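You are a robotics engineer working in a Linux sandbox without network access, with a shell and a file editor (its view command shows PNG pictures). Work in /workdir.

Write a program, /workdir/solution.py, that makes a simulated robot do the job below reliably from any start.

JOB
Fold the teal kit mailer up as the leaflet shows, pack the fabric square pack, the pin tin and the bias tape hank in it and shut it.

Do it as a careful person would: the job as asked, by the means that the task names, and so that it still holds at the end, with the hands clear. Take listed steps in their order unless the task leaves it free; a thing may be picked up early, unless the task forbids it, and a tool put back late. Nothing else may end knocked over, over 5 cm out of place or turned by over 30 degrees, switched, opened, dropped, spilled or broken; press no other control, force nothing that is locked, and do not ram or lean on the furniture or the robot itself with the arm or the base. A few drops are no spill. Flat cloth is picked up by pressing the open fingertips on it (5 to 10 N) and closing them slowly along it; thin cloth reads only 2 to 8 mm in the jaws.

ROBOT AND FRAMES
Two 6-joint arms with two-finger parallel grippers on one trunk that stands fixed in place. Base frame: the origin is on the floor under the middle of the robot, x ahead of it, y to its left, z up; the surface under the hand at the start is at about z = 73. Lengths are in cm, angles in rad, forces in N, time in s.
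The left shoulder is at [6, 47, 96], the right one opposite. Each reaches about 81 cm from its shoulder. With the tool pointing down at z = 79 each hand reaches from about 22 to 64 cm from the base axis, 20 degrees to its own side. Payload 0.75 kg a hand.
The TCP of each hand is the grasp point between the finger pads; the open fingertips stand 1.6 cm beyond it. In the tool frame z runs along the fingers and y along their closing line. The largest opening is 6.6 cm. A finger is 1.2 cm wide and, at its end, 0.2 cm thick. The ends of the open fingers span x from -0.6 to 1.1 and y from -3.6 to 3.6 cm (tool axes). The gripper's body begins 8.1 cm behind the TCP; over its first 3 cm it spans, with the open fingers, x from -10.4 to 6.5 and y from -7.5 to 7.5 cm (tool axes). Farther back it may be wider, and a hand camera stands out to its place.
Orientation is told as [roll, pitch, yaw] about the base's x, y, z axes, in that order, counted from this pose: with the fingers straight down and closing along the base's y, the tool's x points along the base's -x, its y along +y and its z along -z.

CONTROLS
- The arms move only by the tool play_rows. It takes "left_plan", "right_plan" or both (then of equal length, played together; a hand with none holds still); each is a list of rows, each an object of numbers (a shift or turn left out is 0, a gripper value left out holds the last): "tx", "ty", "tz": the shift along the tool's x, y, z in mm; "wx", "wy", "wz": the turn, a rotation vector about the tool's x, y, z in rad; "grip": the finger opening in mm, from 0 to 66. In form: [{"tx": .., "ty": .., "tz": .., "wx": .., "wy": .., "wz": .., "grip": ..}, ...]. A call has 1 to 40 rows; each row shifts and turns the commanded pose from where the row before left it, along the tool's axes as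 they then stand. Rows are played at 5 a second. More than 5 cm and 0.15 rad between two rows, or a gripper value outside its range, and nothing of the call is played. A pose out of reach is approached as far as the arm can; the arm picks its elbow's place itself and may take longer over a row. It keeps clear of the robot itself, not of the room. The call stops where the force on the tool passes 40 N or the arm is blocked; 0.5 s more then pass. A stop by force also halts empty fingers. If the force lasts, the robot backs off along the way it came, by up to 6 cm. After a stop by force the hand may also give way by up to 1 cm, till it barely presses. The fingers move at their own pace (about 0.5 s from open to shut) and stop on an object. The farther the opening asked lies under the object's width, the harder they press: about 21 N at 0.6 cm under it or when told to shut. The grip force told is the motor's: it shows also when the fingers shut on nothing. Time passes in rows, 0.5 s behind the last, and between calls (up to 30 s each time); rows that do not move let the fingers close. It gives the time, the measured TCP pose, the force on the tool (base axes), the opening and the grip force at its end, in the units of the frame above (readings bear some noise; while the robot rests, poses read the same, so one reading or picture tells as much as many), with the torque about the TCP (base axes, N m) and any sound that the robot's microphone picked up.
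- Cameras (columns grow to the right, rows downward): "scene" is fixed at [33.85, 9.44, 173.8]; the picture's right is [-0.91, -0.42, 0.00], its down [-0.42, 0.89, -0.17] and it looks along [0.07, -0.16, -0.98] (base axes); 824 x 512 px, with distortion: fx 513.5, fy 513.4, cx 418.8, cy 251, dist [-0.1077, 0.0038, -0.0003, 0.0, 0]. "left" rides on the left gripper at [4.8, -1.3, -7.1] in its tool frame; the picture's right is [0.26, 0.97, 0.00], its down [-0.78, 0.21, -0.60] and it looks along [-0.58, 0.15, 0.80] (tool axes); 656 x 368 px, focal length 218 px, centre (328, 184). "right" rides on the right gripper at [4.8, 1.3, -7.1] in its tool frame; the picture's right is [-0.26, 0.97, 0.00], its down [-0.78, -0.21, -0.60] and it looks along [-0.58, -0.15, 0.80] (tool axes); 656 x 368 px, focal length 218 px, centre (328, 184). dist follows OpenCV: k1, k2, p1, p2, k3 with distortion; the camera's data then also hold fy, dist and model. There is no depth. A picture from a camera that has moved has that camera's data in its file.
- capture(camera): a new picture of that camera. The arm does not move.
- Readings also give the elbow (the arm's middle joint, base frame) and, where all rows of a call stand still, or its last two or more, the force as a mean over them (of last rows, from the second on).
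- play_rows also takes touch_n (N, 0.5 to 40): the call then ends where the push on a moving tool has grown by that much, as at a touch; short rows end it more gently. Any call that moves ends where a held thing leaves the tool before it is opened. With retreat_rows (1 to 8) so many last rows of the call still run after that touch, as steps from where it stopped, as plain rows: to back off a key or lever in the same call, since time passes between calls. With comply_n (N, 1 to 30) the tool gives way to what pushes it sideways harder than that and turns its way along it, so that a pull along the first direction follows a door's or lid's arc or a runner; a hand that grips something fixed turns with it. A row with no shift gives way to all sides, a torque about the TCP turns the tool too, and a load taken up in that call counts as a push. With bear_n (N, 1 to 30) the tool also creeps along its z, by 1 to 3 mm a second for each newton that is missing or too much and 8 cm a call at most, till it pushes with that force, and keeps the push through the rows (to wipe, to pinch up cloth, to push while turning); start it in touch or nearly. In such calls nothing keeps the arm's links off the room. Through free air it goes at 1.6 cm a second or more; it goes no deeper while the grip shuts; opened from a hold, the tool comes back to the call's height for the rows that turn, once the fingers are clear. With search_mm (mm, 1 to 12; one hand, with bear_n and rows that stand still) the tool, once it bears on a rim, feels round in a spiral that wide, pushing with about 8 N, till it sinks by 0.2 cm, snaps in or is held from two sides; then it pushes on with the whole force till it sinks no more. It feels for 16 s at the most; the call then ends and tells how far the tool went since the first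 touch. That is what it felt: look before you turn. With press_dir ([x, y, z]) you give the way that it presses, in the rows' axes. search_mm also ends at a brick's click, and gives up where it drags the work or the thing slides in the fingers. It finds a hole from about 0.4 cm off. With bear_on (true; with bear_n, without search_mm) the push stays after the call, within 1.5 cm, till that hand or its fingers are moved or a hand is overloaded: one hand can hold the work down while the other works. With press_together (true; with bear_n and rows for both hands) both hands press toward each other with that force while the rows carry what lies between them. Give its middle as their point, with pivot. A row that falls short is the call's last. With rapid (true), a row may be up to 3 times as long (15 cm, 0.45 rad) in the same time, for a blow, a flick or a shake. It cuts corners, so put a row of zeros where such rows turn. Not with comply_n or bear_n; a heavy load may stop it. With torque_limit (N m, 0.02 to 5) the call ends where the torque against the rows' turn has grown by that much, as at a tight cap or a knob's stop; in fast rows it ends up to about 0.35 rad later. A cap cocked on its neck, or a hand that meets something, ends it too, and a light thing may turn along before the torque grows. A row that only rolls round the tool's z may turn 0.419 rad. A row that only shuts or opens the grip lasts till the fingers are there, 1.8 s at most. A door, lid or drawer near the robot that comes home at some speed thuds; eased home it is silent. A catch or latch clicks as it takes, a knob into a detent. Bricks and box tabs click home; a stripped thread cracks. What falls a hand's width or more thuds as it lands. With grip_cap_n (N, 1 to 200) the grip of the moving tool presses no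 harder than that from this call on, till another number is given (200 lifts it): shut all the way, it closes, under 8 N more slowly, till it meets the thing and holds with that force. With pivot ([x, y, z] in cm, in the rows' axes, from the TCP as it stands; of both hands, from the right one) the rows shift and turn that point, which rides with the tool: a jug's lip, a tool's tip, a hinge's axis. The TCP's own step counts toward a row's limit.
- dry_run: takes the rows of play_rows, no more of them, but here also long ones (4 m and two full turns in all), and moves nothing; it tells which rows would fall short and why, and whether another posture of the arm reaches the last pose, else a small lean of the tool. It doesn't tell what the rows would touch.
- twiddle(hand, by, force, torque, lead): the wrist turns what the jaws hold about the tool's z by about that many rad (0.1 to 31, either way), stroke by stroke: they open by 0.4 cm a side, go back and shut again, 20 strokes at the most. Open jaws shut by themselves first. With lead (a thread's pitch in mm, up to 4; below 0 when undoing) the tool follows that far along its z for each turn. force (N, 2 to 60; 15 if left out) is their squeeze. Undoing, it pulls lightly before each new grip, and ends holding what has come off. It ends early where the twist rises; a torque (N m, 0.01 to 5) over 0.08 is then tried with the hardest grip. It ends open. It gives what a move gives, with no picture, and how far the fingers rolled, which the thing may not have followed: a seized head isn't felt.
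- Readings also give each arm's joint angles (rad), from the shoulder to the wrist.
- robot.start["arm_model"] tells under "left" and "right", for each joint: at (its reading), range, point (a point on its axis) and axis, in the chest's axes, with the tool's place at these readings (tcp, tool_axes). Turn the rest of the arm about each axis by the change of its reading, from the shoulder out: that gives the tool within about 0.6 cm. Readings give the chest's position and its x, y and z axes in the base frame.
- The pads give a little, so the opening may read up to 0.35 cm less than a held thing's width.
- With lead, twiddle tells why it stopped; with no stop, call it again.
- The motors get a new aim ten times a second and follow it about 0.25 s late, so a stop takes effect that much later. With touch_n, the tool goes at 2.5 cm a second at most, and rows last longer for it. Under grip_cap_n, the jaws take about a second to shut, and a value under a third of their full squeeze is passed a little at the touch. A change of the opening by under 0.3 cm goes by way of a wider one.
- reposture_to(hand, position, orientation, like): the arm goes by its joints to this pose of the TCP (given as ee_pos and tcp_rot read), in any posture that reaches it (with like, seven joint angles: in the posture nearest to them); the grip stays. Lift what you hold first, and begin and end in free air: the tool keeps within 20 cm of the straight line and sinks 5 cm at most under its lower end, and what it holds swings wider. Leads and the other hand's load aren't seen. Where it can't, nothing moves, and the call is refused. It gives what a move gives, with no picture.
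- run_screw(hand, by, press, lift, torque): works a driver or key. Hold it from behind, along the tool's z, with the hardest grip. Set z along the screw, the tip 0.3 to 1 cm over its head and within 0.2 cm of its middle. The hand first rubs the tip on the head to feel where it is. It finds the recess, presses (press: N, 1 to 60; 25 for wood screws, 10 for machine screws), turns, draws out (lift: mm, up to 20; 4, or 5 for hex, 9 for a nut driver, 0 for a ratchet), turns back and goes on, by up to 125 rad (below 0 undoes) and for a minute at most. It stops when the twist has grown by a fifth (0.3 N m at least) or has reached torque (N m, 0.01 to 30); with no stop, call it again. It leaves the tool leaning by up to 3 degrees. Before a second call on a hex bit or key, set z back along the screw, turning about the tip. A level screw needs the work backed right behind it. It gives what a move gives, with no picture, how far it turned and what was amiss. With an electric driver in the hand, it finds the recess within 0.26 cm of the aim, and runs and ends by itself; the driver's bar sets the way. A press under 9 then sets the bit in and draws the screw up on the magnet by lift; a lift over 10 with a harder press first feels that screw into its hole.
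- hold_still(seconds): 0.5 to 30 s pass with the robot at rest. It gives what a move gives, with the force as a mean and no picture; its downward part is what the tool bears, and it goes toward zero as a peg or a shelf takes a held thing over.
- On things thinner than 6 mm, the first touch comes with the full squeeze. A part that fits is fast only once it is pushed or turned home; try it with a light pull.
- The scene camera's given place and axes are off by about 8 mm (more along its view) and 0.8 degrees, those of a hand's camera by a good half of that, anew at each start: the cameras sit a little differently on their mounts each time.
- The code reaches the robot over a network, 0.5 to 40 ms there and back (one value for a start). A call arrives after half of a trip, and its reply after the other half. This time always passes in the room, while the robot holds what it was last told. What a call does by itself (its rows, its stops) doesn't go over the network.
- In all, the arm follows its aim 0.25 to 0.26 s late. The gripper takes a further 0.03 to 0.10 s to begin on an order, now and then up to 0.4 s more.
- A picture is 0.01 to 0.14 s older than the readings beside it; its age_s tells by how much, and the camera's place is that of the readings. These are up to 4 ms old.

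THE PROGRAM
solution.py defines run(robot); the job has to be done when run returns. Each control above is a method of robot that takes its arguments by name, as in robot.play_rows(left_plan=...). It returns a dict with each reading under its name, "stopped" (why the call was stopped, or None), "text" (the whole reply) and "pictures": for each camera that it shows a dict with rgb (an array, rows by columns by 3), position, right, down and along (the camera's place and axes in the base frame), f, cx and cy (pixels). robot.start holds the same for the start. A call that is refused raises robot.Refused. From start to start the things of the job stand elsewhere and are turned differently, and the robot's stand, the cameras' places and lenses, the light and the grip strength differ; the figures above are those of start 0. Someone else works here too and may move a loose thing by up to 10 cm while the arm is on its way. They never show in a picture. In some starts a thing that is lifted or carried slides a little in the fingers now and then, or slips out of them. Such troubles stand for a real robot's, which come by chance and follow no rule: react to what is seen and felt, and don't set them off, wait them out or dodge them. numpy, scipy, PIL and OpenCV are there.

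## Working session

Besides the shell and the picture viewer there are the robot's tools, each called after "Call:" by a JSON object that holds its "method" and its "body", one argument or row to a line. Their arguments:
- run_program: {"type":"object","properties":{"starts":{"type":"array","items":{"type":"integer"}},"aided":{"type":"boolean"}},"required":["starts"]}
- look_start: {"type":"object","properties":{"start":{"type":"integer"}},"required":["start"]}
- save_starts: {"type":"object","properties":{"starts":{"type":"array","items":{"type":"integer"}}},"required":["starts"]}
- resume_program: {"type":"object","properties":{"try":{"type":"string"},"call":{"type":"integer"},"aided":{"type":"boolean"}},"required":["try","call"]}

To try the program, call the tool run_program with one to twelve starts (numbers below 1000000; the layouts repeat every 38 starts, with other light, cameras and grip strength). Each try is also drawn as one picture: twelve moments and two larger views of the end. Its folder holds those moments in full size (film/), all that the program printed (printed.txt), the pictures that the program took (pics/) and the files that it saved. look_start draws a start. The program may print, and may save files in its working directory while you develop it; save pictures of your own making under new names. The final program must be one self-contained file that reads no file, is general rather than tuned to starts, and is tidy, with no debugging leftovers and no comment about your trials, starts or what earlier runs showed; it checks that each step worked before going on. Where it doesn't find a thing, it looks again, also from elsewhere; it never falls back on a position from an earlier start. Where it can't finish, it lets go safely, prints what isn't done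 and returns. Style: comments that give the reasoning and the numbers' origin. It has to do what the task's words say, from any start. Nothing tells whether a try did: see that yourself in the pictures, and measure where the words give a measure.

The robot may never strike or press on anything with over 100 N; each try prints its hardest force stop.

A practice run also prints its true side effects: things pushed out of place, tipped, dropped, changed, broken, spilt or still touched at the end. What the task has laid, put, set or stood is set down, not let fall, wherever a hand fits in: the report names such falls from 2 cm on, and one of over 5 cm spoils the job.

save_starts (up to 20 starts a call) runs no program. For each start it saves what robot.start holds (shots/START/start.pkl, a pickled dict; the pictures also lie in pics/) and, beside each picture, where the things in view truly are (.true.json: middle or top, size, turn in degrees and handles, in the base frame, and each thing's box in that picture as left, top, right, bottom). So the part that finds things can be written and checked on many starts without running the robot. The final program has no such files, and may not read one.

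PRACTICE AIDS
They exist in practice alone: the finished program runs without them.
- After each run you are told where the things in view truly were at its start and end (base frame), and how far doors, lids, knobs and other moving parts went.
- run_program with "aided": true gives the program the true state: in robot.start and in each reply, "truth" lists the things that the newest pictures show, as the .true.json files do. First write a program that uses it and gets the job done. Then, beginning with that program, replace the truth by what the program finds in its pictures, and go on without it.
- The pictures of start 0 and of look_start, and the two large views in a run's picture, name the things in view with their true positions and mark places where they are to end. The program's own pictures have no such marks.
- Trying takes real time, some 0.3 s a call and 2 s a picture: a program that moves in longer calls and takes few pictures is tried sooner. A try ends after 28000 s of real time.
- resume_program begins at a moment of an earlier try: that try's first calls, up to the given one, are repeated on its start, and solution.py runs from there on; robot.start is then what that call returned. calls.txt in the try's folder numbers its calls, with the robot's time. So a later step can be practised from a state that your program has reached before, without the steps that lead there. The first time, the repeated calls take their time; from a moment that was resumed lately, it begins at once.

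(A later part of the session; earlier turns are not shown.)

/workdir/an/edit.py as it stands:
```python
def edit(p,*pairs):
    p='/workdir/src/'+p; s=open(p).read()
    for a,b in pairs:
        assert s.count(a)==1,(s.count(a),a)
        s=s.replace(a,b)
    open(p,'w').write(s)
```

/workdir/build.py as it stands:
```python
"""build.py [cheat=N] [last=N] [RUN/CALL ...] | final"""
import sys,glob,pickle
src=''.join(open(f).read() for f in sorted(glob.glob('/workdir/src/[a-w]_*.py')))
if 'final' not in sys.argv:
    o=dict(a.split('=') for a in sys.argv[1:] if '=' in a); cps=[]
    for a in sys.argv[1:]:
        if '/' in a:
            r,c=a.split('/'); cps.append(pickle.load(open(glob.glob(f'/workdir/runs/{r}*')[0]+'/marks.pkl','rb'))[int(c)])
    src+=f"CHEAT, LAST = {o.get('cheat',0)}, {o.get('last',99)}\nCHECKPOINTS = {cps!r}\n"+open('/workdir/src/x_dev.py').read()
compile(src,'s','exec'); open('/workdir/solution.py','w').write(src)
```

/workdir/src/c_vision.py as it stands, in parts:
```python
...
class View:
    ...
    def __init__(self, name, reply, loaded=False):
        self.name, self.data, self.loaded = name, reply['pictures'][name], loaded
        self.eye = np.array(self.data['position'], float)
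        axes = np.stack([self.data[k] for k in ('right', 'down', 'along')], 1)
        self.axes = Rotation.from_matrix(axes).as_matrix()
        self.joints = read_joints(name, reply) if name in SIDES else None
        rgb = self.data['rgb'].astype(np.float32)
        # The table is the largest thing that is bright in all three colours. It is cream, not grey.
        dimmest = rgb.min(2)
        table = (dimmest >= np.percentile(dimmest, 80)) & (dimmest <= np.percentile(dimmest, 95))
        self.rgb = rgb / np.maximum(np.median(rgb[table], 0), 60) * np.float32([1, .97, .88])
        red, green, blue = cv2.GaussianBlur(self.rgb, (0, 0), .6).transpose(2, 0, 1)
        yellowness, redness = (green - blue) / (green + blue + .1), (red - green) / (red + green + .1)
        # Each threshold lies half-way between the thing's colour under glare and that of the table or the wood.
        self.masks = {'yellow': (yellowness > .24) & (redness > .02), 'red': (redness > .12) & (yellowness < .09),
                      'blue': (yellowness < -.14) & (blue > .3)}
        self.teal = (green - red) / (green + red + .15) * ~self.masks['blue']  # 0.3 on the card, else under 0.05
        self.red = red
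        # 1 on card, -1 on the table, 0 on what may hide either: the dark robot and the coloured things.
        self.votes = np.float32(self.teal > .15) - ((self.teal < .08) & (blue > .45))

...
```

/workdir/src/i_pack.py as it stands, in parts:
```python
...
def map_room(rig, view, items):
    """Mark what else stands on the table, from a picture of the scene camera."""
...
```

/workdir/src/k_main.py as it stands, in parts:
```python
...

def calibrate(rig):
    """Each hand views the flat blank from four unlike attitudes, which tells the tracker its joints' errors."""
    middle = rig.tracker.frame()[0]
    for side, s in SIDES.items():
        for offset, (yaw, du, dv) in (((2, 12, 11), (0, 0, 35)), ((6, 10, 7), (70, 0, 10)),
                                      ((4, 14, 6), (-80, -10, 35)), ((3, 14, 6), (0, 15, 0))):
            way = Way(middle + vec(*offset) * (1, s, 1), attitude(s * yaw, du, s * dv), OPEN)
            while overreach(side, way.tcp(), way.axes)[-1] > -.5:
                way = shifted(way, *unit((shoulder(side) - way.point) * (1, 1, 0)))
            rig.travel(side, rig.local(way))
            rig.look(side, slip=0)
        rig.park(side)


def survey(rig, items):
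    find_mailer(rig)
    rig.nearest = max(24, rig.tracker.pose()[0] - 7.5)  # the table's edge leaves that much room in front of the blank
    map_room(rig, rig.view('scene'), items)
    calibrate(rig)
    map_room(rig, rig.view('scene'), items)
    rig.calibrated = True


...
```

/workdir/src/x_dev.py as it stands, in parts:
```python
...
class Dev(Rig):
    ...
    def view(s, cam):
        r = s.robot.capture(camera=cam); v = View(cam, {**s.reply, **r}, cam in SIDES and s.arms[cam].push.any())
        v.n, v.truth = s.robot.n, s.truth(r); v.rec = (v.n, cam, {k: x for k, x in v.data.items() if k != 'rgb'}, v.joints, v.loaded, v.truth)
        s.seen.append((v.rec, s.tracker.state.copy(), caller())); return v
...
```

View /workdir/tmp/a.png

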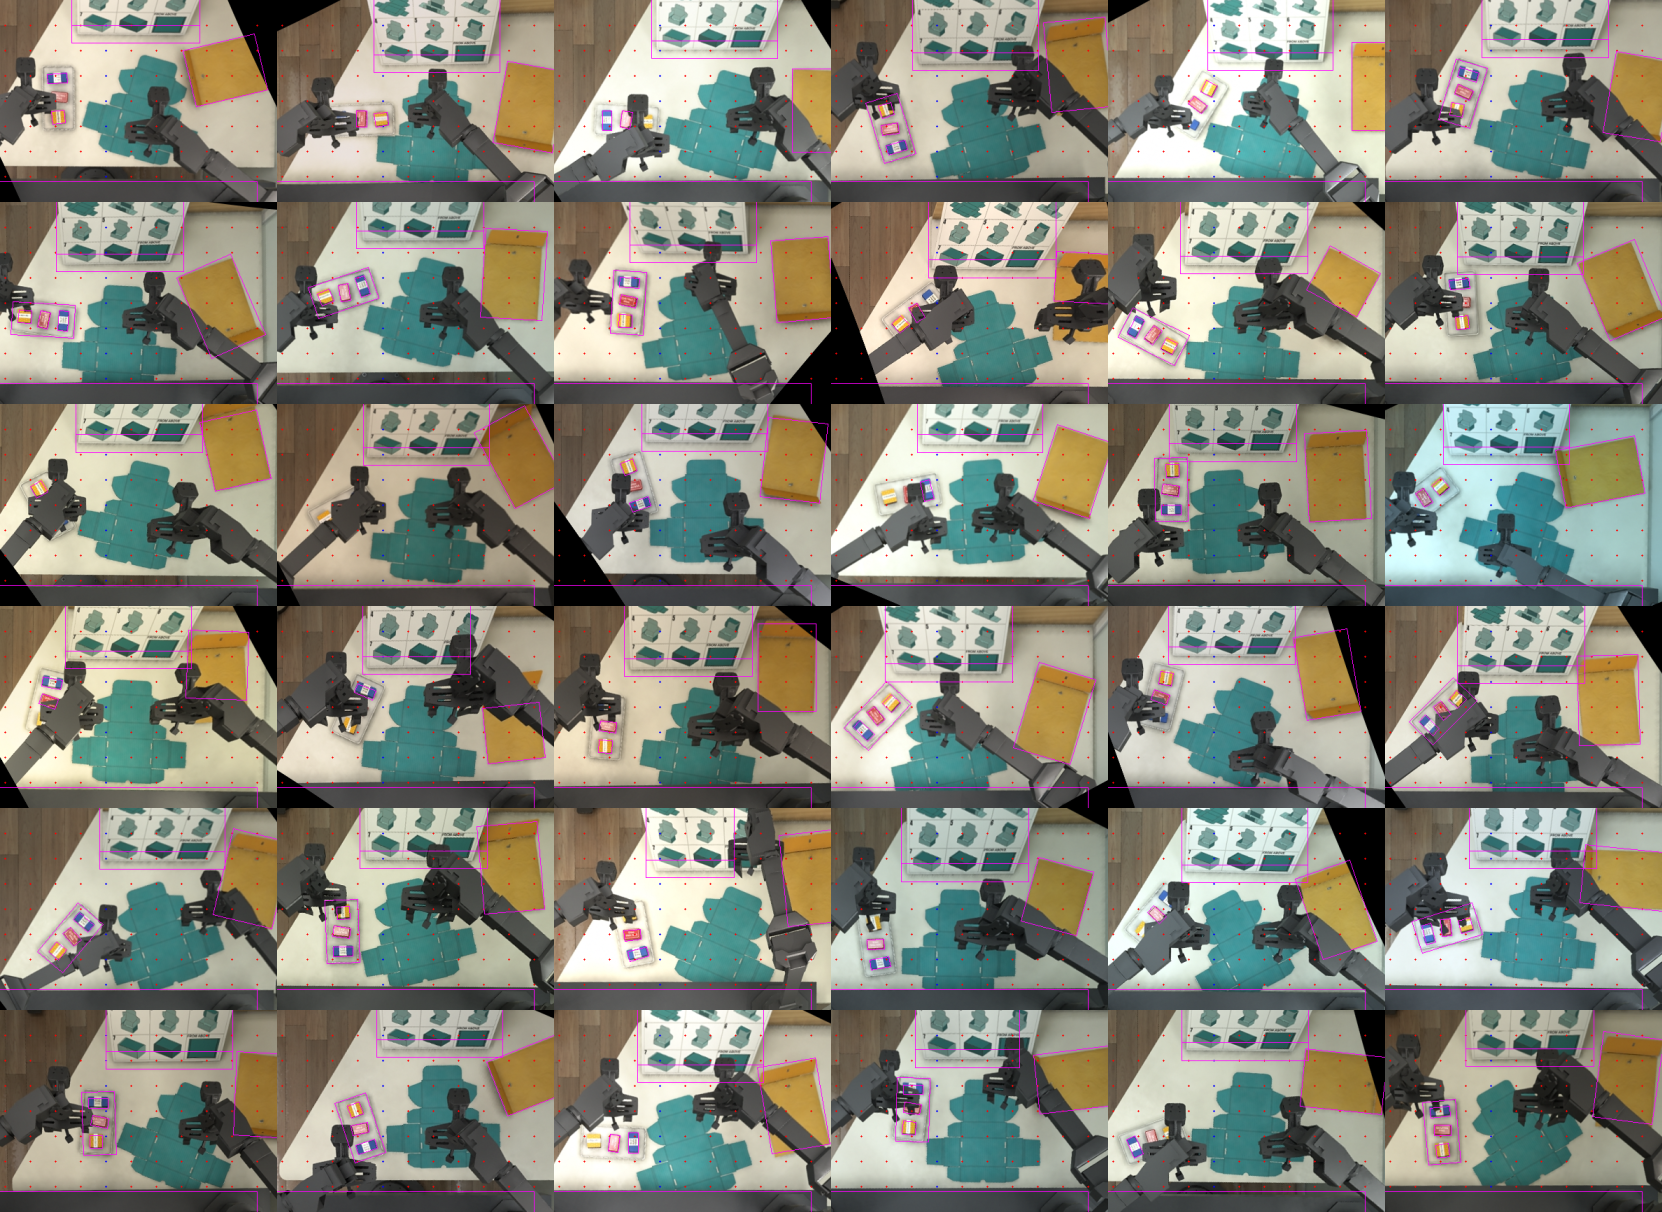

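```bash
cd /workdir/an; python - <<'E'
from edit import edit
edit('k_main.py',("""    map_room(rig, rig.view('scene'), items)
    calibrate(rig)
""","    calibrate(rig)\n"))
edit('c_vision.py',("((self.teal < .08) & (blue > .45))","((self.teal < .08) & (red > .6) & (blue > .5))"))
E
cd ..; python build.py cheat=9
```

```text
(no output)
```

Call:
{"method": "run_program", "body": {
  "starts": [12,0,33,16,1,30],
  "aided": true
}}

```text
start 12: the program ran to its end; ended at 1250 s after 561 calls; force stops 3, the hardest at 40 N; side effects: none; picture: runs/080_start12/film.png
truly, at the start (base frame, cm): teal kit mailer middle [38.2, -12.3, 73.1], turned -102.0 degrees; fabric square pack middle [55.6, 26.0, 74.2], turned 121.0 degrees; teal kit mailer inside top [38.6, -12.4, 73.3], turned -102.0 degrees; pin tin middle [48.5, 22.8, 74.2], turned 112.0 degrees; bias tape hank middle [42.2, 18.7, 74.2], turned 120.0 degrees; teal kit mailer front wall middle [29.6, -10.5, 73.1], turned to 0.0 degrees (shut 90.0, open 0.0); notions tray middle [49.0, 22.6, 73.6], turned 117.0 degrees; teal kit mailer left front ear middle [32.1, 0.7, 73.1], turned to -0.0 degrees (shut 90.0, open 0.0); teal kit mailer left outer wall middle [40.8, -0.1, 73.1], turned to -0.0 degrees (shut 90.0, open 0.0); teal kit mailer right front ear middle [27.3, -21.7, 73.1], turned to -0.0 degrees (shut 90.0, open 0.0); teal kit mailer left inner wall middle [42.3, 6.6, 73.1], turned to 0.0 degrees (shut 90.0, open 0.0); teal kit mailer back wall middle [46.8, -14.2, 73.1], turned to -0.0 degrees (shut 90.0, open 0.0); teal kit mailer right outer wall middle [35.5, -24.6, 73.1], turned to -0.0 degrees (shut 90.0, open 0.0); teal kit mailer left wall top middle [41.6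, 3.3, 73.1], turned to 0.0 degrees (shut 90.0, open 0.0); teal kit mailer left back ear middle [49.1, -2.9, 73.1], turned to 0.0 degrees (shut 90.0, open 0.0); teal kit mailer right wall top middle [34.8, -28.0, 73.1], turned to 0.0 degrees (shut 90.0, open 0.0)
truly, at the end (base frame, cm): teal kit mailer middle [34.7, -5.4, 73.1], turned -89.0 degrees; teal kit mailer right wall top middle [34.9, -14.4, 79.5], turned to 80.5 degrees (shut 90.0, open 0.0); teal kit mailer right outer wall middle [35.0, -14.8, 76.3], turned to 89.6 degrees (shut 90.0, open 0.0); teal kit mailer right lid wing middle [34.7, -13.7, 77.7], turned to 88.9 degrees (shut 90.0, open 0.0); teal kit mailer right inner wall middle [34.9, -14.1, 76.5], turned to 98.7 degrees (shut 90.0, open 0.0); notions tray middle [49.1, 22.5, 73.6], turned 118.0 degrees; teal kit mailer lid middle [34.8, -5.4, 80.0], turned to 82.8 degrees (shut 90.0, open 0.0); teal kit mailer tuck flap middle [29.3, -5.6, 77.8], turned to 95.6 degrees (shut 90.0, open 0.0); teal kit mailer front wall middle [28.9, -5.6, 76.3], turned to 87.8 degrees (shut 90.0, open 0.0); teal kit mailer left wall top middle [34.5, 3.6, 79.5], turned to 80.6 degrees (shut 90.0, open 0.0); teal kit mailer left outer wall middle [34.5, 3.9, 76.3], turned to 89.6 degrees (shut 90.0, open 0.0); teal kit mailer left lid wing middle [34.3, 2.8, 77.7], turned to 88.8 degrees (shut 90.0, open 0.0)
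truly, parts that move: teal kit mailer front wall turns from 90 (shut) to 0 (open) degrees: 0 at the start, 0 to 146 on the way, 87.8 at the end; teal kit mailer left front ear turns from 90 (shut) to 0 (open) degrees: -0 at the start, -22.1 to 142.4 on the way, 89.5 at the end; teal kit mailer left outer wall turns from 90 (shut) to 0 (open) degrees: -0 at the start, -2.7 to 90.4 on the way, 89.6 at the end; teal kit mailer right front ear turns from 90 (shut) to 0 (open) degrees: -0 at the start, -22.1 to 140.8 on the way, 89.5 at the end; teal kit mailer left inner wall turns from 90 (shut) to 0 (open) degrees: 0 at the start, -6.2 to 111.4 on the way, 98.7 at the end; teal kit mailer back wall turns from 90 (shut) to 0 (open) degrees: -0 at the start, -0.1 to 91.2 on the way, 91.2 at the end; teal kit mailer right outer wall turns from 90 (shut) to 0 (open) degrees: -0 at the start, -0.2 to 90.5 on the way, 89.6 at the end; teal kit mailer left wall top turns from 90 (shut) to 0 (open) degrees: 0 at the start, -5.5 to 98.9 on the way, 80.6 at the end
Setback: the mailer has moved
Setback: the mailer has moved
Setback: the mailer has moved
Setback: stopped in row 6 (right hand): the force on the tool passed its limit at 40 N (the readings are from after the stop); the commanded pose is now the measured one
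Setback: the mailer has moved
Setback: the mailer has moved
Setback: stopped in row 2 (left hand): the force on the tool passed its limit at 40 N (the readings are from after the stop); the commanded pose is now the measured one
Setback: the mailer has moved
Setback: stopped in row 15 (right hand): the force on the tool passed its limit at 40 N (the readings are from after the stop); the commanded pose is now the measured one
 0 1x3 2x2 3x3 4 5x5 6 7x2(257LFE+9) 8(261RFE+9 273LBE-10) 9 10 11(299RFE-85) 12 13(325RI+18) 14(344RBE-12) 15 16(378LI+25) 17 18(403LT-13) 19 20x2 21x2(500LW-26 500RW-23 503RT-9 525reach) DONE

start 0: the program ran to its end; ended at 1273 s after 581 calls; force stops 1, the hardest at 40 N; side effects: mailer was pushed out of place; picture: runs/080_start0/film.png
truly, at the start (base frame, cm): teal kit mailer middle [37.0, -14.0, 73.1], turned -105.0 degrees; fabric square pack middle [41.3, 18.1, 74.2], turned -85.0 degrees; teal kit mailer inside top [37.4, -14.1, 73.3], turned -105.0 degrees; pin tin middle [49.1, 17.9, 74.2], turned -94.0 degrees; bias tape hank middle [56.6, 18.7, 74.2], turned -86.0 degrees; notions tray middle [48.8, 18.3, 73.6], turned -89.0 degrees; teal kit mailer front wall middle [28.5, -11.7, 73.1], turned to 0.0 degrees (shut 90.0, open 0.0); teal kit mailer left front ear middle [31.6, -0.6, 73.1], turned to -0.0 degrees (shut 90.0, open 0.0); teal kit mailer left outer wall middle [40.3, -1.9, 73.1], turned to -0.0 degrees (shut 90.0, open 0.0); teal kit mailer left wall top middle [41.2, 1.5, 73.1], turned to 0.0 degrees (shut 90.0, open 0.0); teal kit mailer back wall middle [45.5, -16.3, 73.1], turned to -0.0 degrees (shut 90.0, open 0.0); teal kit mailer left back ear middle [48.4, -5.1, 73.1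], turned to 0.0 degrees (shut 90.0, open 0.0); teal kit mailer left inner wall middle [42.1, 4.8, 73.1], turned to 0.0 degrees (shut 90.0, open 0.0); teal kit mailer right front ear middle [25.6, -22.8, 73.1], turned to -0.0 degrees (shut 90.0, open 0.0); teal kit mailer right outer wall middle [33.7, -26.0, 73.1], turned to -0.0 degrees (shut 90.0, open 0.0); teal kit mailer right back ear middle [42.3, -27.3, 73.1], turned to 0.0 degrees (shut 90.0, open 0.0)
truly, at the end (base frame, cm): teal kit mailer middle [42.0, -1.2, 73.1], turned -102.0 degrees; mailer flap middle [54.2, -26.2, 75.5], turned to -0.0 degrees (shut 0.0, open 135.0); teal kit mailer right wall top middle [40.2, -10.0, 79.5], turned to 80.1 degrees (shut 90.0, open 0.0); notions tray middle [49.0, 18.2, 73.6], turned -89.0 degrees; teal kit mailer right outer wall middle [40.2, -10.3, 76.3], turned to 89.6 degrees (shut 90.0, open 0.0); teal kit mailer right inner wall middle [40.3, -9.7, 76.5], turned to 99.2 degrees (shut 90.0, open 0.0); teal kit mailer left wall top middle [43.8, 7.6, 79.5], turned to 82.7 degrees (shut 90.0, open 0.0); padded mailer middle [63.7, -39.5, 73.7], turned 35.0 degrees; teal kit mailer left outer wall middle [43.9, 8.0, 76.3], turned to 89.7 degrees (shut 90.0, open 0.0); teal kit mailer left inner wall middle [43.8, 7.3, 76.4], turned to 97.7 degrees (shut 90.0, open 0.0); teal kit mailer left lid wing middle [43.8, 6.9, 76.9], turned to 87.9 degrees (shut 90.0, open 0.0)
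truly, parts that move: teal kit mailer front wall turns from 90 (shut) to 0 (open) degrees: 0 at the start, 0 to 145.8 on the way, 87.4 at the end; teal kit mailer left front ear turns from 90 (shut) to 0 (open) degrees: -0 at the start, -21.6 to 141.7 on the way, 89.5 at the end; teal kit mailer left outer wall turns from 90 (shut) to 0 (open) degrees: -0 at the start, -1.2 to 90.5 on the way, 89.7 at the end; teal kit mailer left wall top turns from 90 (shut) to 0 (open) degrees: 0 at the start, -3.6 to 98.2 on the way, 82.7 at the end; teal kit mailer back wall turns from 90 (shut) to 0 (open) degrees: -0 at the start, -0.1 to 91.2 on the way, 91.2 at the end; teal kit mailer left back ear turns from 90 (shut) to 0 (open) degrees: 0 at the start, -6.3 to 140.8 on the way, 89.5 at the end; teal kit mailer left inner wall turns from 90 (shut) to 0 (open) degrees: 0 at the start, -4.3 to 109.7 on the way, 97.7 at the end; teal kit mailer right front ear turns from 90 (shut) to 0 (open) degrees: -0 at the start, -21.6 to 140.8 on the way, 89.5 at the end
Setback: the mailer has moved
Setback: the mailer has moved
Setback: the mailer has moved
Setback: the mailer has moved
Setback: stopped in row 2 (left hand): the force on the tool passed its limit at 40 N (the readings are from after the stop); the commanded pose is now the measured one
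Setback: the mailer has moved
 0(3pose1.9,0.5,-0.7 5pose1.4,1.7,-1.0 7pose1.3,1.3,-0.5) 1x3 2x3 3x3 4 5x4 6 7(258LFE+9 258RFE+9) 8(274LBE-10) 9 10 11 12 13(326RI+35) 14(345RBE-11) 15x3(352reach 354reach 356LO-15) 16(406LI+22) 17 18(431LT-11 435RT-9) 19 20x2 21(521RBE-9 578LT-10) DONE

start 33: the program ran to its end; ended at 1085 s after 472 calls; force stops 0; side effects: none; picture: runs/080_start33/film.png
truly, at the start (base frame, cm): teal kit mailer middle [32.3, -17.3, 73.1], turned -91.0 degrees; fabric square pack middle [42.0, 12.0, 74.2], turned -93.0 degrees; teal kit mailer inside top [32.7, -17.3, 73.3], turned -91.0 degrees; pin tin middle [49.7, 10.6, 74.2], turned -102.0 degrees; bias tape hank middle [57.2, 10.4, 74.2], turned -94.0 degrees; teal kit mailer back wall middle [41.2, -17.5, 73.1], turned to -0.0 degrees (shut 90.0, open 0.0); teal kit mailer right back ear middle [40.8, -29.0, 73.1], turned to 0.0 degrees (shut 90.0, open 0.0); teal kit mailer lid middle [49.8, -17.6, 73.1], turned to -0.0 degrees (shut 90.0, open 0.0); teal kit mailer right lid wing middle [49.7, -28.1, 73.1], turned to 0.0 degrees (shut 90.0, open 0.0); notions tray middle [49.4, 11.0, 73.6], turned -97.0 degrees; teal kit mailer left inner wall middle [32.6, 2.1, 73.1], turned to 0.0 degrees (shut 90.0, open 0.0); teal kit mailer right outer wall middle [32.1, -29.8, 73.1], turned to -0.0 degrees (shut 90.0, open 0.0); teal kit mailer left wall top middle [32.6, -1.4, 73.1], turned to 0.0 degrees (shut 90.0, open 0.0); teal kit mailer tuck flap middle [58.1, -17.7, 73.1], turned to -0.0 degrees (shut 90.0, open 0.0); teal kit mailer right wall top middle [32.1, -33.3, 73.1], turned to 0.0 degrees (shut 90.0, open 0.0); teal kit mailer left back ear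 middle [41.2, -6.0, 73.1], turned to 0.0 degrees (shut 90.0, open 0.0)
truly, at the end (base frame, cm): teal kit mailer middle [36.2, -7.2, 73.1], turned -103.0 degrees; teal kit mailer right wall top middle [34.1, -16.0, 79.5], turned to 80.8 degrees (shut 90.0, open 0.0); teal kit mailer right outer wall middle [34.1, -16.3, 76.3], turned to 89.6 degrees (shut 90.0, open 0.0); teal kit mailer right lid wing middle [34.6, -15.3, 77.7], turned to 88.9 degrees (shut 90.0, open 0.0); teal kit mailer right inner wall middle [34.2, -15.6, 76.5], turned to 98.5 degrees (shut 90.0, open 0.0); mailer flap middle [56.9, -39.6, 75.5], turned to -0.0 degrees (shut 0.0, open 135.0); teal kit mailer lid middle [36.8, -7.4, 80.0], turned to 87.5 degrees (shut 90.0, open 0.0); padded mailer middle [59.9, -55.6, 73.7], turned 11.0 degrees; teal kit mailer tuck flap middle [31.2, -6.0, 77.7], turned to 90.7 degrees (shut 90.0, open 0.0); teal kit mailer back wall middle [41.9, -8.6, 76.3], turned to 86.7 degrees (shut 90.0, open 0.0); teal kit mailer front wall middle [30.7, -5.9, 76.3], turned to 88.4 degrees (shut 90.0, open 0.0); notions tray middle [49.4, 11.0, 73.6], turned -97.0 degrees
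truly, parts that move: teal kit mailer back wall turns from 90 (shut) to 0 (open) degrees: -0 at the start, -0.1 to 91.2 on the way, 86.7 at the end; teal kit mailer right back ear turns from 90 (shut) to 0 (open) degrees: 0 at the start, -1.1 to 133.3 on the way, 89.5 at the end; teal kit mailer lid turns from 90 (shut) to 0 (open) degrees: -0 at the start, -9.4 to 87.8 on the way, 87.5 at the end; teal kit mailer right lid wing turns from 90 (shut) to 0 (open) degrees: 0 at the start, -3.6 to 97.2 on the way, 88.9 at the end; teal kit mailer left inner wall turns from 90 (shut) to 0 (open) degrees: 0 at the start, -7.5 to 111.8 on the way, 98.1 at the end; teal kit mailer right outer wall turns from 90 (shut) to 0 (open) degrees: -0 at the start, -0.1 to 90.4 on the way, 89.6 at the end; teal kit mailer left wall top turns from 90 (shut) to 0 (open) degrees: 0 at the start, -3.6 to 98.5 on the way, 82.2 at the end; teal kit mailer tuck flap turns from 90 (shut) to 0 (open) degrees: -0 at the start, -0 to 106.7 on the way, 90.7 at the end
Setback: the mailer has moved
Setback: the mailer has moved
Setback: the mailer has moved
 0(3pose1.4,-1.0,0.3) 1x4 2x2 3x2 4 5x3 6 7(202LFE+12 202RFE+12) 8(218LBE-9) 9(225LFE-86) 10 11(244RFE-85) 12 13(270RI+19) 14(289RBE-10) 15 16(323LI+25) 17 18 19 20 21x2(417reach) DONE

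start 16: the program ran to its end; ended at 478 s after 256 calls; force stops 2, the hardest at 46 N; side effects: none; picture: runs/080_start16/film.png
truly, at the start (base frame, cm): teal kit mailer middle [33.5, -4.7, 73.1], turned -87.0 degrees; fabric square pack middle [61.9, 16.8, 74.2], turned 91.0 degrees; teal kit mailer inside top [33.9, -4.6, 73.3], turned -87.0 degrees; pin tin middle [54.1, 17.6, 74.2], turned 82.0 degrees; bias tape hank middle [46.6, 17.3, 74.2], turned 90.0 degrees; teal kit mailer right outer wall middle [34.2, -17.1, 73.1], turned to -0.0 degrees (shut 90.0, open 0.0); teal kit mailer right wall top middle [34.4, -20.6, 73.1], turned to 0.0 degrees (shut 90.0, open 0.0); teal kit mailer right front ear middle [25.5, -16.6, 73.1], turned to -0.0 degrees (shut 90.0, open 0.0); teal kit mailer right back ear middle [42.8, -15.7, 73.1], turned to 0.0 degrees (shut 90.0, open 0.0); teal kit mailer front wall middle [24.7, -5.1, 73.1], turned to 0.0 degrees (shut 90.0, open 0.0); teal kit mailer back wall middle [42.3, -4.2, 73.1], turned to -0.0 degrees (shut 90.0, open 0.0); teal kit mailer left inner wall middle [32.4, 14.7, 73.1], turned to 0.0 degrees (shut 90.0, open 0.0); teal kit mailer left wall top middle [32.6, 11.3, 73.1], turned to 0.0 degrees (shut 90.0, open 0.0); teal kit mailer right inner wall middle [34.6, -24.1, 73.1], turned to 0.0 degrees (shut 90.0, open 0.0); teal kit mailer left outer wall middle [32.8, 7.8, 73.1], turned to -0.0 degrees (shut 90.0, open 0.0); teal kit mailer left front ear middle [24.2, 6.3, 73.1], turned to -0.0 degrees (shut 90.0, open 0.0)
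truly, at the end (base frame, cm): teal kit mailer middle [37.3, -15.6, 73.2], turned -82.0 degrees; fabric square pack middle [61.9, 16.8, 74.2], turned 91.0 degrees; teal kit mailer inside top [37.7, -15.6, 73.3], turned -82.0 degrees; pin tin middle [54.1, 17.6, 74.2], turned 82.0 degrees; bias tape hank middle [46.6, 17.3, 74.2], turned 90.0 degrees; teal kit mailer right inner wall middle [40.0, -34.3, 74.8], turned to 32.7 degrees (shut 90.0, open 0.0); teal kit mailer right front ear middle [30.4, -28.2, 73.2], turned to 0.2 degrees (shut 90.0, open 0.0); teal kit mailer right wall top middle [39.6, -31.4, 73.2], turned to -0.2 degrees (shut 90.0, open 0.0); teal kit mailer right outer wall middle [39.1, -28.0, 73.2], turned to 0.0 degrees (shut 90.0, open 0.0); teal kit mailer right back ear middle [47.2, -25.8, 74.5], turned to 0.3 degrees (shut 90.0, open 0.0); teal kit mailer front wall middle [28.7, -16.8, 73.2], turned to -0.9 degrees (shut 90.0, open 0.0); padded mailer middle [56.6, -47.8, 73.7], turned -87.0 degrees; teal kit mailer right lid wing middle [54.4, -23.6, 79.3], turned to 26.2 degrees (shut 90.0, open 0.0); teal kit mailer back wall middle [45.7, -14.4, 74.6], turned to 26.9 degrees (shut 90.0, open 0.0); teal kit mailer lid middle [53.4, -13.3, 78.4], turned to -0.6 degrees (shut 90.0, open 0.0); notions tray middle [54.4, 17.2, 73.6], turned 87.0 degrees
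truly, parts that move: teal kit mailer right outer wall turns from 90 (shut) to 0 (open) degrees: -0 at the start, -0.1 to 0.1 on the way, 0 at the end; teal kit mailer right wall top turns from 90 (shut) to 0 (open) degrees: 0 at the start, -1.3 to 0 on the way, -0.2 at the end; teal kit mailer right front ear turns from 90 (shut) to 0 (open) degrees: -0 at the start, -0 to 0.2 on the way, 0.2 at the end; teal kit mailer right back ear turns from 90 (shut) to 0 (open) degrees: 0 at the start, 0 to 0.3 on the way, 0.3 at the end; teal kit mailer front wall turns from 90 (shut) to 0 (open) degrees: 0 at the start, -1.2 to 0.1 on the way, -0.9 at the end; teal kit mailer back wall turns from 90 (shut) to 0 (open) degrees: -0 at the start, -0.1 to 33.7 on the way, 26.9 at the end; teal kit mailer left inner wall turns from 90 (shut) to 0 (open) degrees: 0 at the start, 0 to 38 on the way, 28.4 at the end; teal kit mailer left wall top turns from 90 (shut) to 0 (open) degrees: 0 at the start, -3.5 to 0.6 on the way, -0.6 at the end
Setback: the mailer has moved
Setback: the mailer has moved
Setback: the mailer has moved
Setback: the mailer has moved
Setback: the mailer has moved
Setback: the mailer has moved
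Setback: stopped in row 1 (right hand): the force on the tool passed its limit at 46 N (the readings are from after the stop); the commanded pose is now the measured one
Setback: stopped in row 1 (right hand): the force on the tool passed its limit at 45 N (the readings are from after the stop); the commanded pose is now the measured one
 0(3pose1.7,-0.5,0.3) 1x4 2x2 3x3 4x2(174reach) 5x5(185reach) NOT DONE lift the front panel

start 1: the program ran to its end; ended at 1290 s after 557 calls; force stops 1, the hardest at 40 N; side effects: kit tray was pushed out of place; picture: runs/080_start1/film.png
truly, at the start (base frame, cm): teal kit mailer middle [29.2, -19.2, 73.1], turned -95.0 degrees; fabric square pack middle [42.5, 1.3, 74.2], turned 5.0 degrees; teal kit mailer inside top [29.6, -19.2, 73.3], turned -95.0 degrees; pin tin middle [42.8, 9.1, 74.2], turned -4.0 degrees; bias tape hank middle [41.9, 16.6, 74.2], turned 4.0 degrees; teal kit mailer back wall middle [38.0, -19.9, 73.1], turned to -0.0 degrees (shut 90.0, open 0.0); teal kit mailer lid middle [46.6, -20.6, 73.1], turned to -0.0 degrees (shut 90.0, open 0.0); notions tray middle [42.4, 8.8, 73.6], turned 1.0 degrees; teal kit mailer left back ear middle [38.8, -8.5, 73.1], turned to 0.0 degrees (shut 90.0, open 0.0); teal kit mailer right back ear middle [36.9, -31.4, 73.1], turned to 0.0 degrees (shut 90.0, open 0.0); teal kit mailer left inner wall middle [30.8, 0.1, 73.1], turned to 0.0 degrees (shut 90.0, open 0.0); teal kit mailer left outer wall middle [30.2, -6.8, 73.1], turned to -0.0 degrees (shut 90.0, open 0.0); teal kit mailer left wall top middle [30.5, -3.3, 73.1], turned to 0.0 degrees (shut 90.0, open 0.0); teal kit mailer right outer wall middle [28.2, -31.7, 73.1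], turned to -0.0 degrees (shut 90.0, open 0.0); teal kit mailer left lid wing middle [47.5, -10.1, 73.1], turned to 0.0 degrees (shut 90.0, open 0.0); teal kit mailer right lid wing middle [45.8, -31.1, 73.1], turned to 0.0 degrees (shut 90.0, open 0.0)
truly, at the end (base frame, cm): teal kit mailer middle [52.0, -9.6, 73.1], turned -102.0 degrees; fabric square pack middle [48.8, -10.6, 74.1], turned 78.0 degrees; teal kit mailer inside top [52.4, -9.7, 73.3], turned -102.0 degrees; pin tin middle [51.2, -3.4, 74.1], turned 169.0 degrees; bias tape hank middle [49.1, -15.6, 74.1], turned 169.0 degrees; mailer flap middle [31.9, -54.2, 75.5], turned to -0.0 degrees (shut 0.0, open 135.0); padded mailer middle [47.9, -57.3, 73.7], turned 79.0 degrees; teal kit mailer right lid wing middle [50.4, -17.7, 82.0], turned to 87.8 degrees (shut 90.0, open 0.0); teal kit mailer right wall top middle [50.2, -18.4, 79.5], turned to 79.9 degrees (shut 90.0, open 0.0); teal kit mailer right outer wall middle [50.1, -18.8, 76.3], turned to 89.6 degrees (shut 90.0, open 0.0); teal kit mailer tuck flap middle [47.9, -8.8, 89.2], turned to 14.2 degrees (shut 90.0, open 0.0); notions tray middle [47.9, 13.7, 73.6], turned 15.0 degrees; teal kit mailer lid middle [53.8, -10.0, 83.5], turned to 40.9 degrees (shut 90.0, open 0.0); teal kit mailer front wall middle [46.5, -8.5, 76.3], turned to 90.4 degrees (shut 90.0, open 0.0)
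truly, parts that move: teal kit mailer back wall turns from 90 (shut) to 0 (open) degrees: -0 at the start, -0.1 to 91.2 on the way, 91.1 at the end; teal kit mailer lid turns from 90 (shut) to 0 (open) degrees: -0 at the start, -7.6 to 55.9 on the way, 40.9 at the end; teal kit mailer left back ear turns from 90 (shut) to 0 (open) degrees: 0 at the start, -6.3 to 137.6 on the way, 89.5 at the end; teal kit mailer right back ear turns from 90 (shut) to 0 (open) degrees: 0 at the start, -1.1 to 133.5 on the way, 89.5 at the end; teal kit mailer left inner wall turns from 90 (shut) to 0 (open) degrees: 0 at the start, -7.8 to 110.2 on the way, 98.3 at the end; teal kit mailer left outer wall turns from 90 (shut) to 0 (open) degrees: -0 at the start, -2.7 to 90.6 on the way, 89.6 at the end; teal kit mailer left wall top turns from 90 (shut) to 0 (open) degrees: 0 at the start, -3.8 to 98.9 on the way, 81 at the end; teal kit mailer right outer wall turns from 90 (shut) to 0 (open) degrees: -0 at the start, -0.1 to 90.4 on the way, 89.6 at the end
Setback: the mailer has moved
Setback: the mailer has moved
Setback: the mailer has moved
Setback: stopped in row 1 (left hand): the force on the tool passed its limit at 40 N (the readings are from after the stop); the commanded pose is now the measured one
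Setback: the mailer has moved
Setback: the right hand has no hold of the tuck flap
Setback: the right hand has no hold of the tuck flap
Setback: the right hand has no hold of the wing
Setback: the mailer has moved
Setback: the mailer has moved
 0 1x4 2x2 3x2 4 5x3 6 7(202LFE+10) 8(206RFE+10) 9(225LFE-83) 10 11 12 13(270RI+11) 14(289RBE-11) 15x2(296reach) 16(334LT-50) 17 18(359LT-10 375LBE-10) 19 20x2 21x5(455pose1.5,0.2,0.1 459pose1.5,0.2,0.7 465reach 467reach) NOT DONE shut the lid

start 30: the program ran to its end; ended at 183 s after 103 calls; force stops 2, the hardest at 40 N; side effects: none; picture: runs/080_start30/film.png
truly, at the start (base frame, cm): teal kit mailer middle [32.0, -27.4, 73.1], turned -112.0 degrees; fabric square pack middle [37.6, 3.1, 74.2], turned -91.0 degrees; teal kit mailer inside top [32.4, -27.6, 73.3], turned -112.0 degrees; pin tin middle [45.4, 2.0, 74.2], turned -100.0 degrees; bias tape hank middle [52.9, 2.1, 74.2], turned -92.0 degrees; teal kit mailer right outer wall middle [27.3, -39.0, 73.1], turned to -0.0 degrees (shut 90.0, open 0.0); teal kit mailer back wall middle [40.2, -30.8, 73.1], turned to -0.0 degrees (shut 90.0, open 0.0); teal kit mailer right back ear middle [35.7, -41.4, 73.1], turned to 0.0 degrees (shut 90.0, open 0.0); teal kit mailer right wall top middle [26.0, -42.2, 73.1], turned to 0.0 degrees (shut 90.0, open 0.0); teal kit mailer front wall middle [23.9, -24.1, 73.1], turned to 0.0 degrees (shut 90.0, open 0.0); teal kit mailer right front ear middle [19.6, -34.8, 73.1], turned to -0.0 degrees (shut 90.0, open 0.0); notions tray middle [45.1, 2.4, 73.6], turned -95.0 degrees; teal kit mailer right inner wall middle [24.7, -45.4, 73.1], turned to 0.0 degrees (shut 90.0, open 0.0);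 teal kit mailer left inner wall middle [39.3, -9.5, 73.1], turned to 0.0 degrees (shut 90.0, open 0.0); teal kit mailer lid middle [48.2, -34.0, 73.1], turned to -0.0 degrees (shut 90.0, open 0.0); teal kit mailer right lid wing middle [44.2, -43.8, 73.1], turned to 0.0 degrees (shut 90.0, open 0.0)
truly, at the end (base frame, cm): teal kit mailer middle [35.1, -27.5, 73.2], turned -105.0 degrees; fabric square pack middle [37.6, 3.1, 74.2], turned -91.0 degrees; teal kit mailer inside top [35.5, -27.6, 73.3], turned -105.0 degrees; pin tin middle [45.4, 2.0, 74.2], turned -100.0 degrees; bias tape hank middle [52.9, 2.1, 74.2], turned -92.0 degrees; teal kit mailer right wall top middle [31.1, -42.9, 73.1], turned to 0.0 degrees (shut 90.0, open 0.0); teal kit mailer right inner wall middle [30.2, -46.2, 73.2], turned to 0.0 degrees (shut 90.0, open 0.0); teal kit mailer right outer wall middle [31.9, -39.6, 73.2], turned to -0.0 degrees (shut 90.0, open 0.0); teal kit mailer right front ear middle [23.8, -36.4, 73.2], turned to 0.1 degrees (shut 90.0, open 0.0); teal kit mailer right back ear middle [40.6, -40.8, 73.2], turned to 0.2 degrees (shut 90.0, open 0.0); teal kit mailer front wall middle [26.6, -25.3, 73.2], turned to -0.0 degrees (shut 90.0, open 0.0); mailer flap middle [40.1, -61.6, 75.5], turned to -0.0 degrees (shut 0.0, open 135.0); teal kit mailer back wall middle [43.6, -29.7, 73.2], turned to -0.0 degrees (shut 90.0, open 0.0); teal kit mailer right lid wing middle [49.4, -42.0, 73.2], turned to 0.1 degrees (shut 90.0, open 0.0); teal kit mailer lid middle [52.0, -31.8, 73.2], turned to 0.0 degrees (shut 90.0, open 0.0); teal kit mailer left front ear middle [29.6, -14.2, 73.2], turned to -0.0 degrees (shut 90.0, open 0.0)
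truly, parts that move: teal kit mailer right outer wall turns from 90 (shut) to 0 (open) degrees: -0 at the start, -0 to 0.1 on the way, -0 at the end; teal kit mailer back wall turns from 90 (shut) to 0 (open) degrees: -0 at the start, -0 to 0.1 on the way, -0 at the end; teal kit mailer right back ear turns from 90 (shut) to 0 (open) degrees: 0 at the start, 0 to 0.2 on the way, 0.2 at the end; teal kit mailer right wall top turns from 90 (shut) to 0 (open) degrees: 0 at the start, 0 to 0 on the way, 0 at the end; teal kit mailer front wall turns from 90 (shut) to 0 (open) degrees: 0 at the start, -0.1 to 0.2 on the way, -0 at the end; teal kit mailer right front ear turns from 90 (shut) to 0 (open) degrees: -0 at the start, -0 to 0.1 on the way, 0.1 at the end; teal kit mailer right inner wall turns from 90 (shut) to 0 (open) degrees: 0 at the start, 0 to 0 on the way, 0 at the end; teal kit mailer left inner wall turns from 90 (shut) to 0 (open) degrees: 0 at the start, -0.1 to 0 on the way, -0 at the end
Setback: stopped in row 4 (right hand): the force on the tool passed its limit at 40 N (the readings are from after the stop); the commanded pose is now the measured one
Setback: stopped in row 3 (right hand): the force on the tool passed its limit at 40 N (the readings are from after the stop); the commanded pose is now the measured one
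 0 1x5(75LI+16 86LI+16 97LI+16) NOT DONE lift the left inner panel
```

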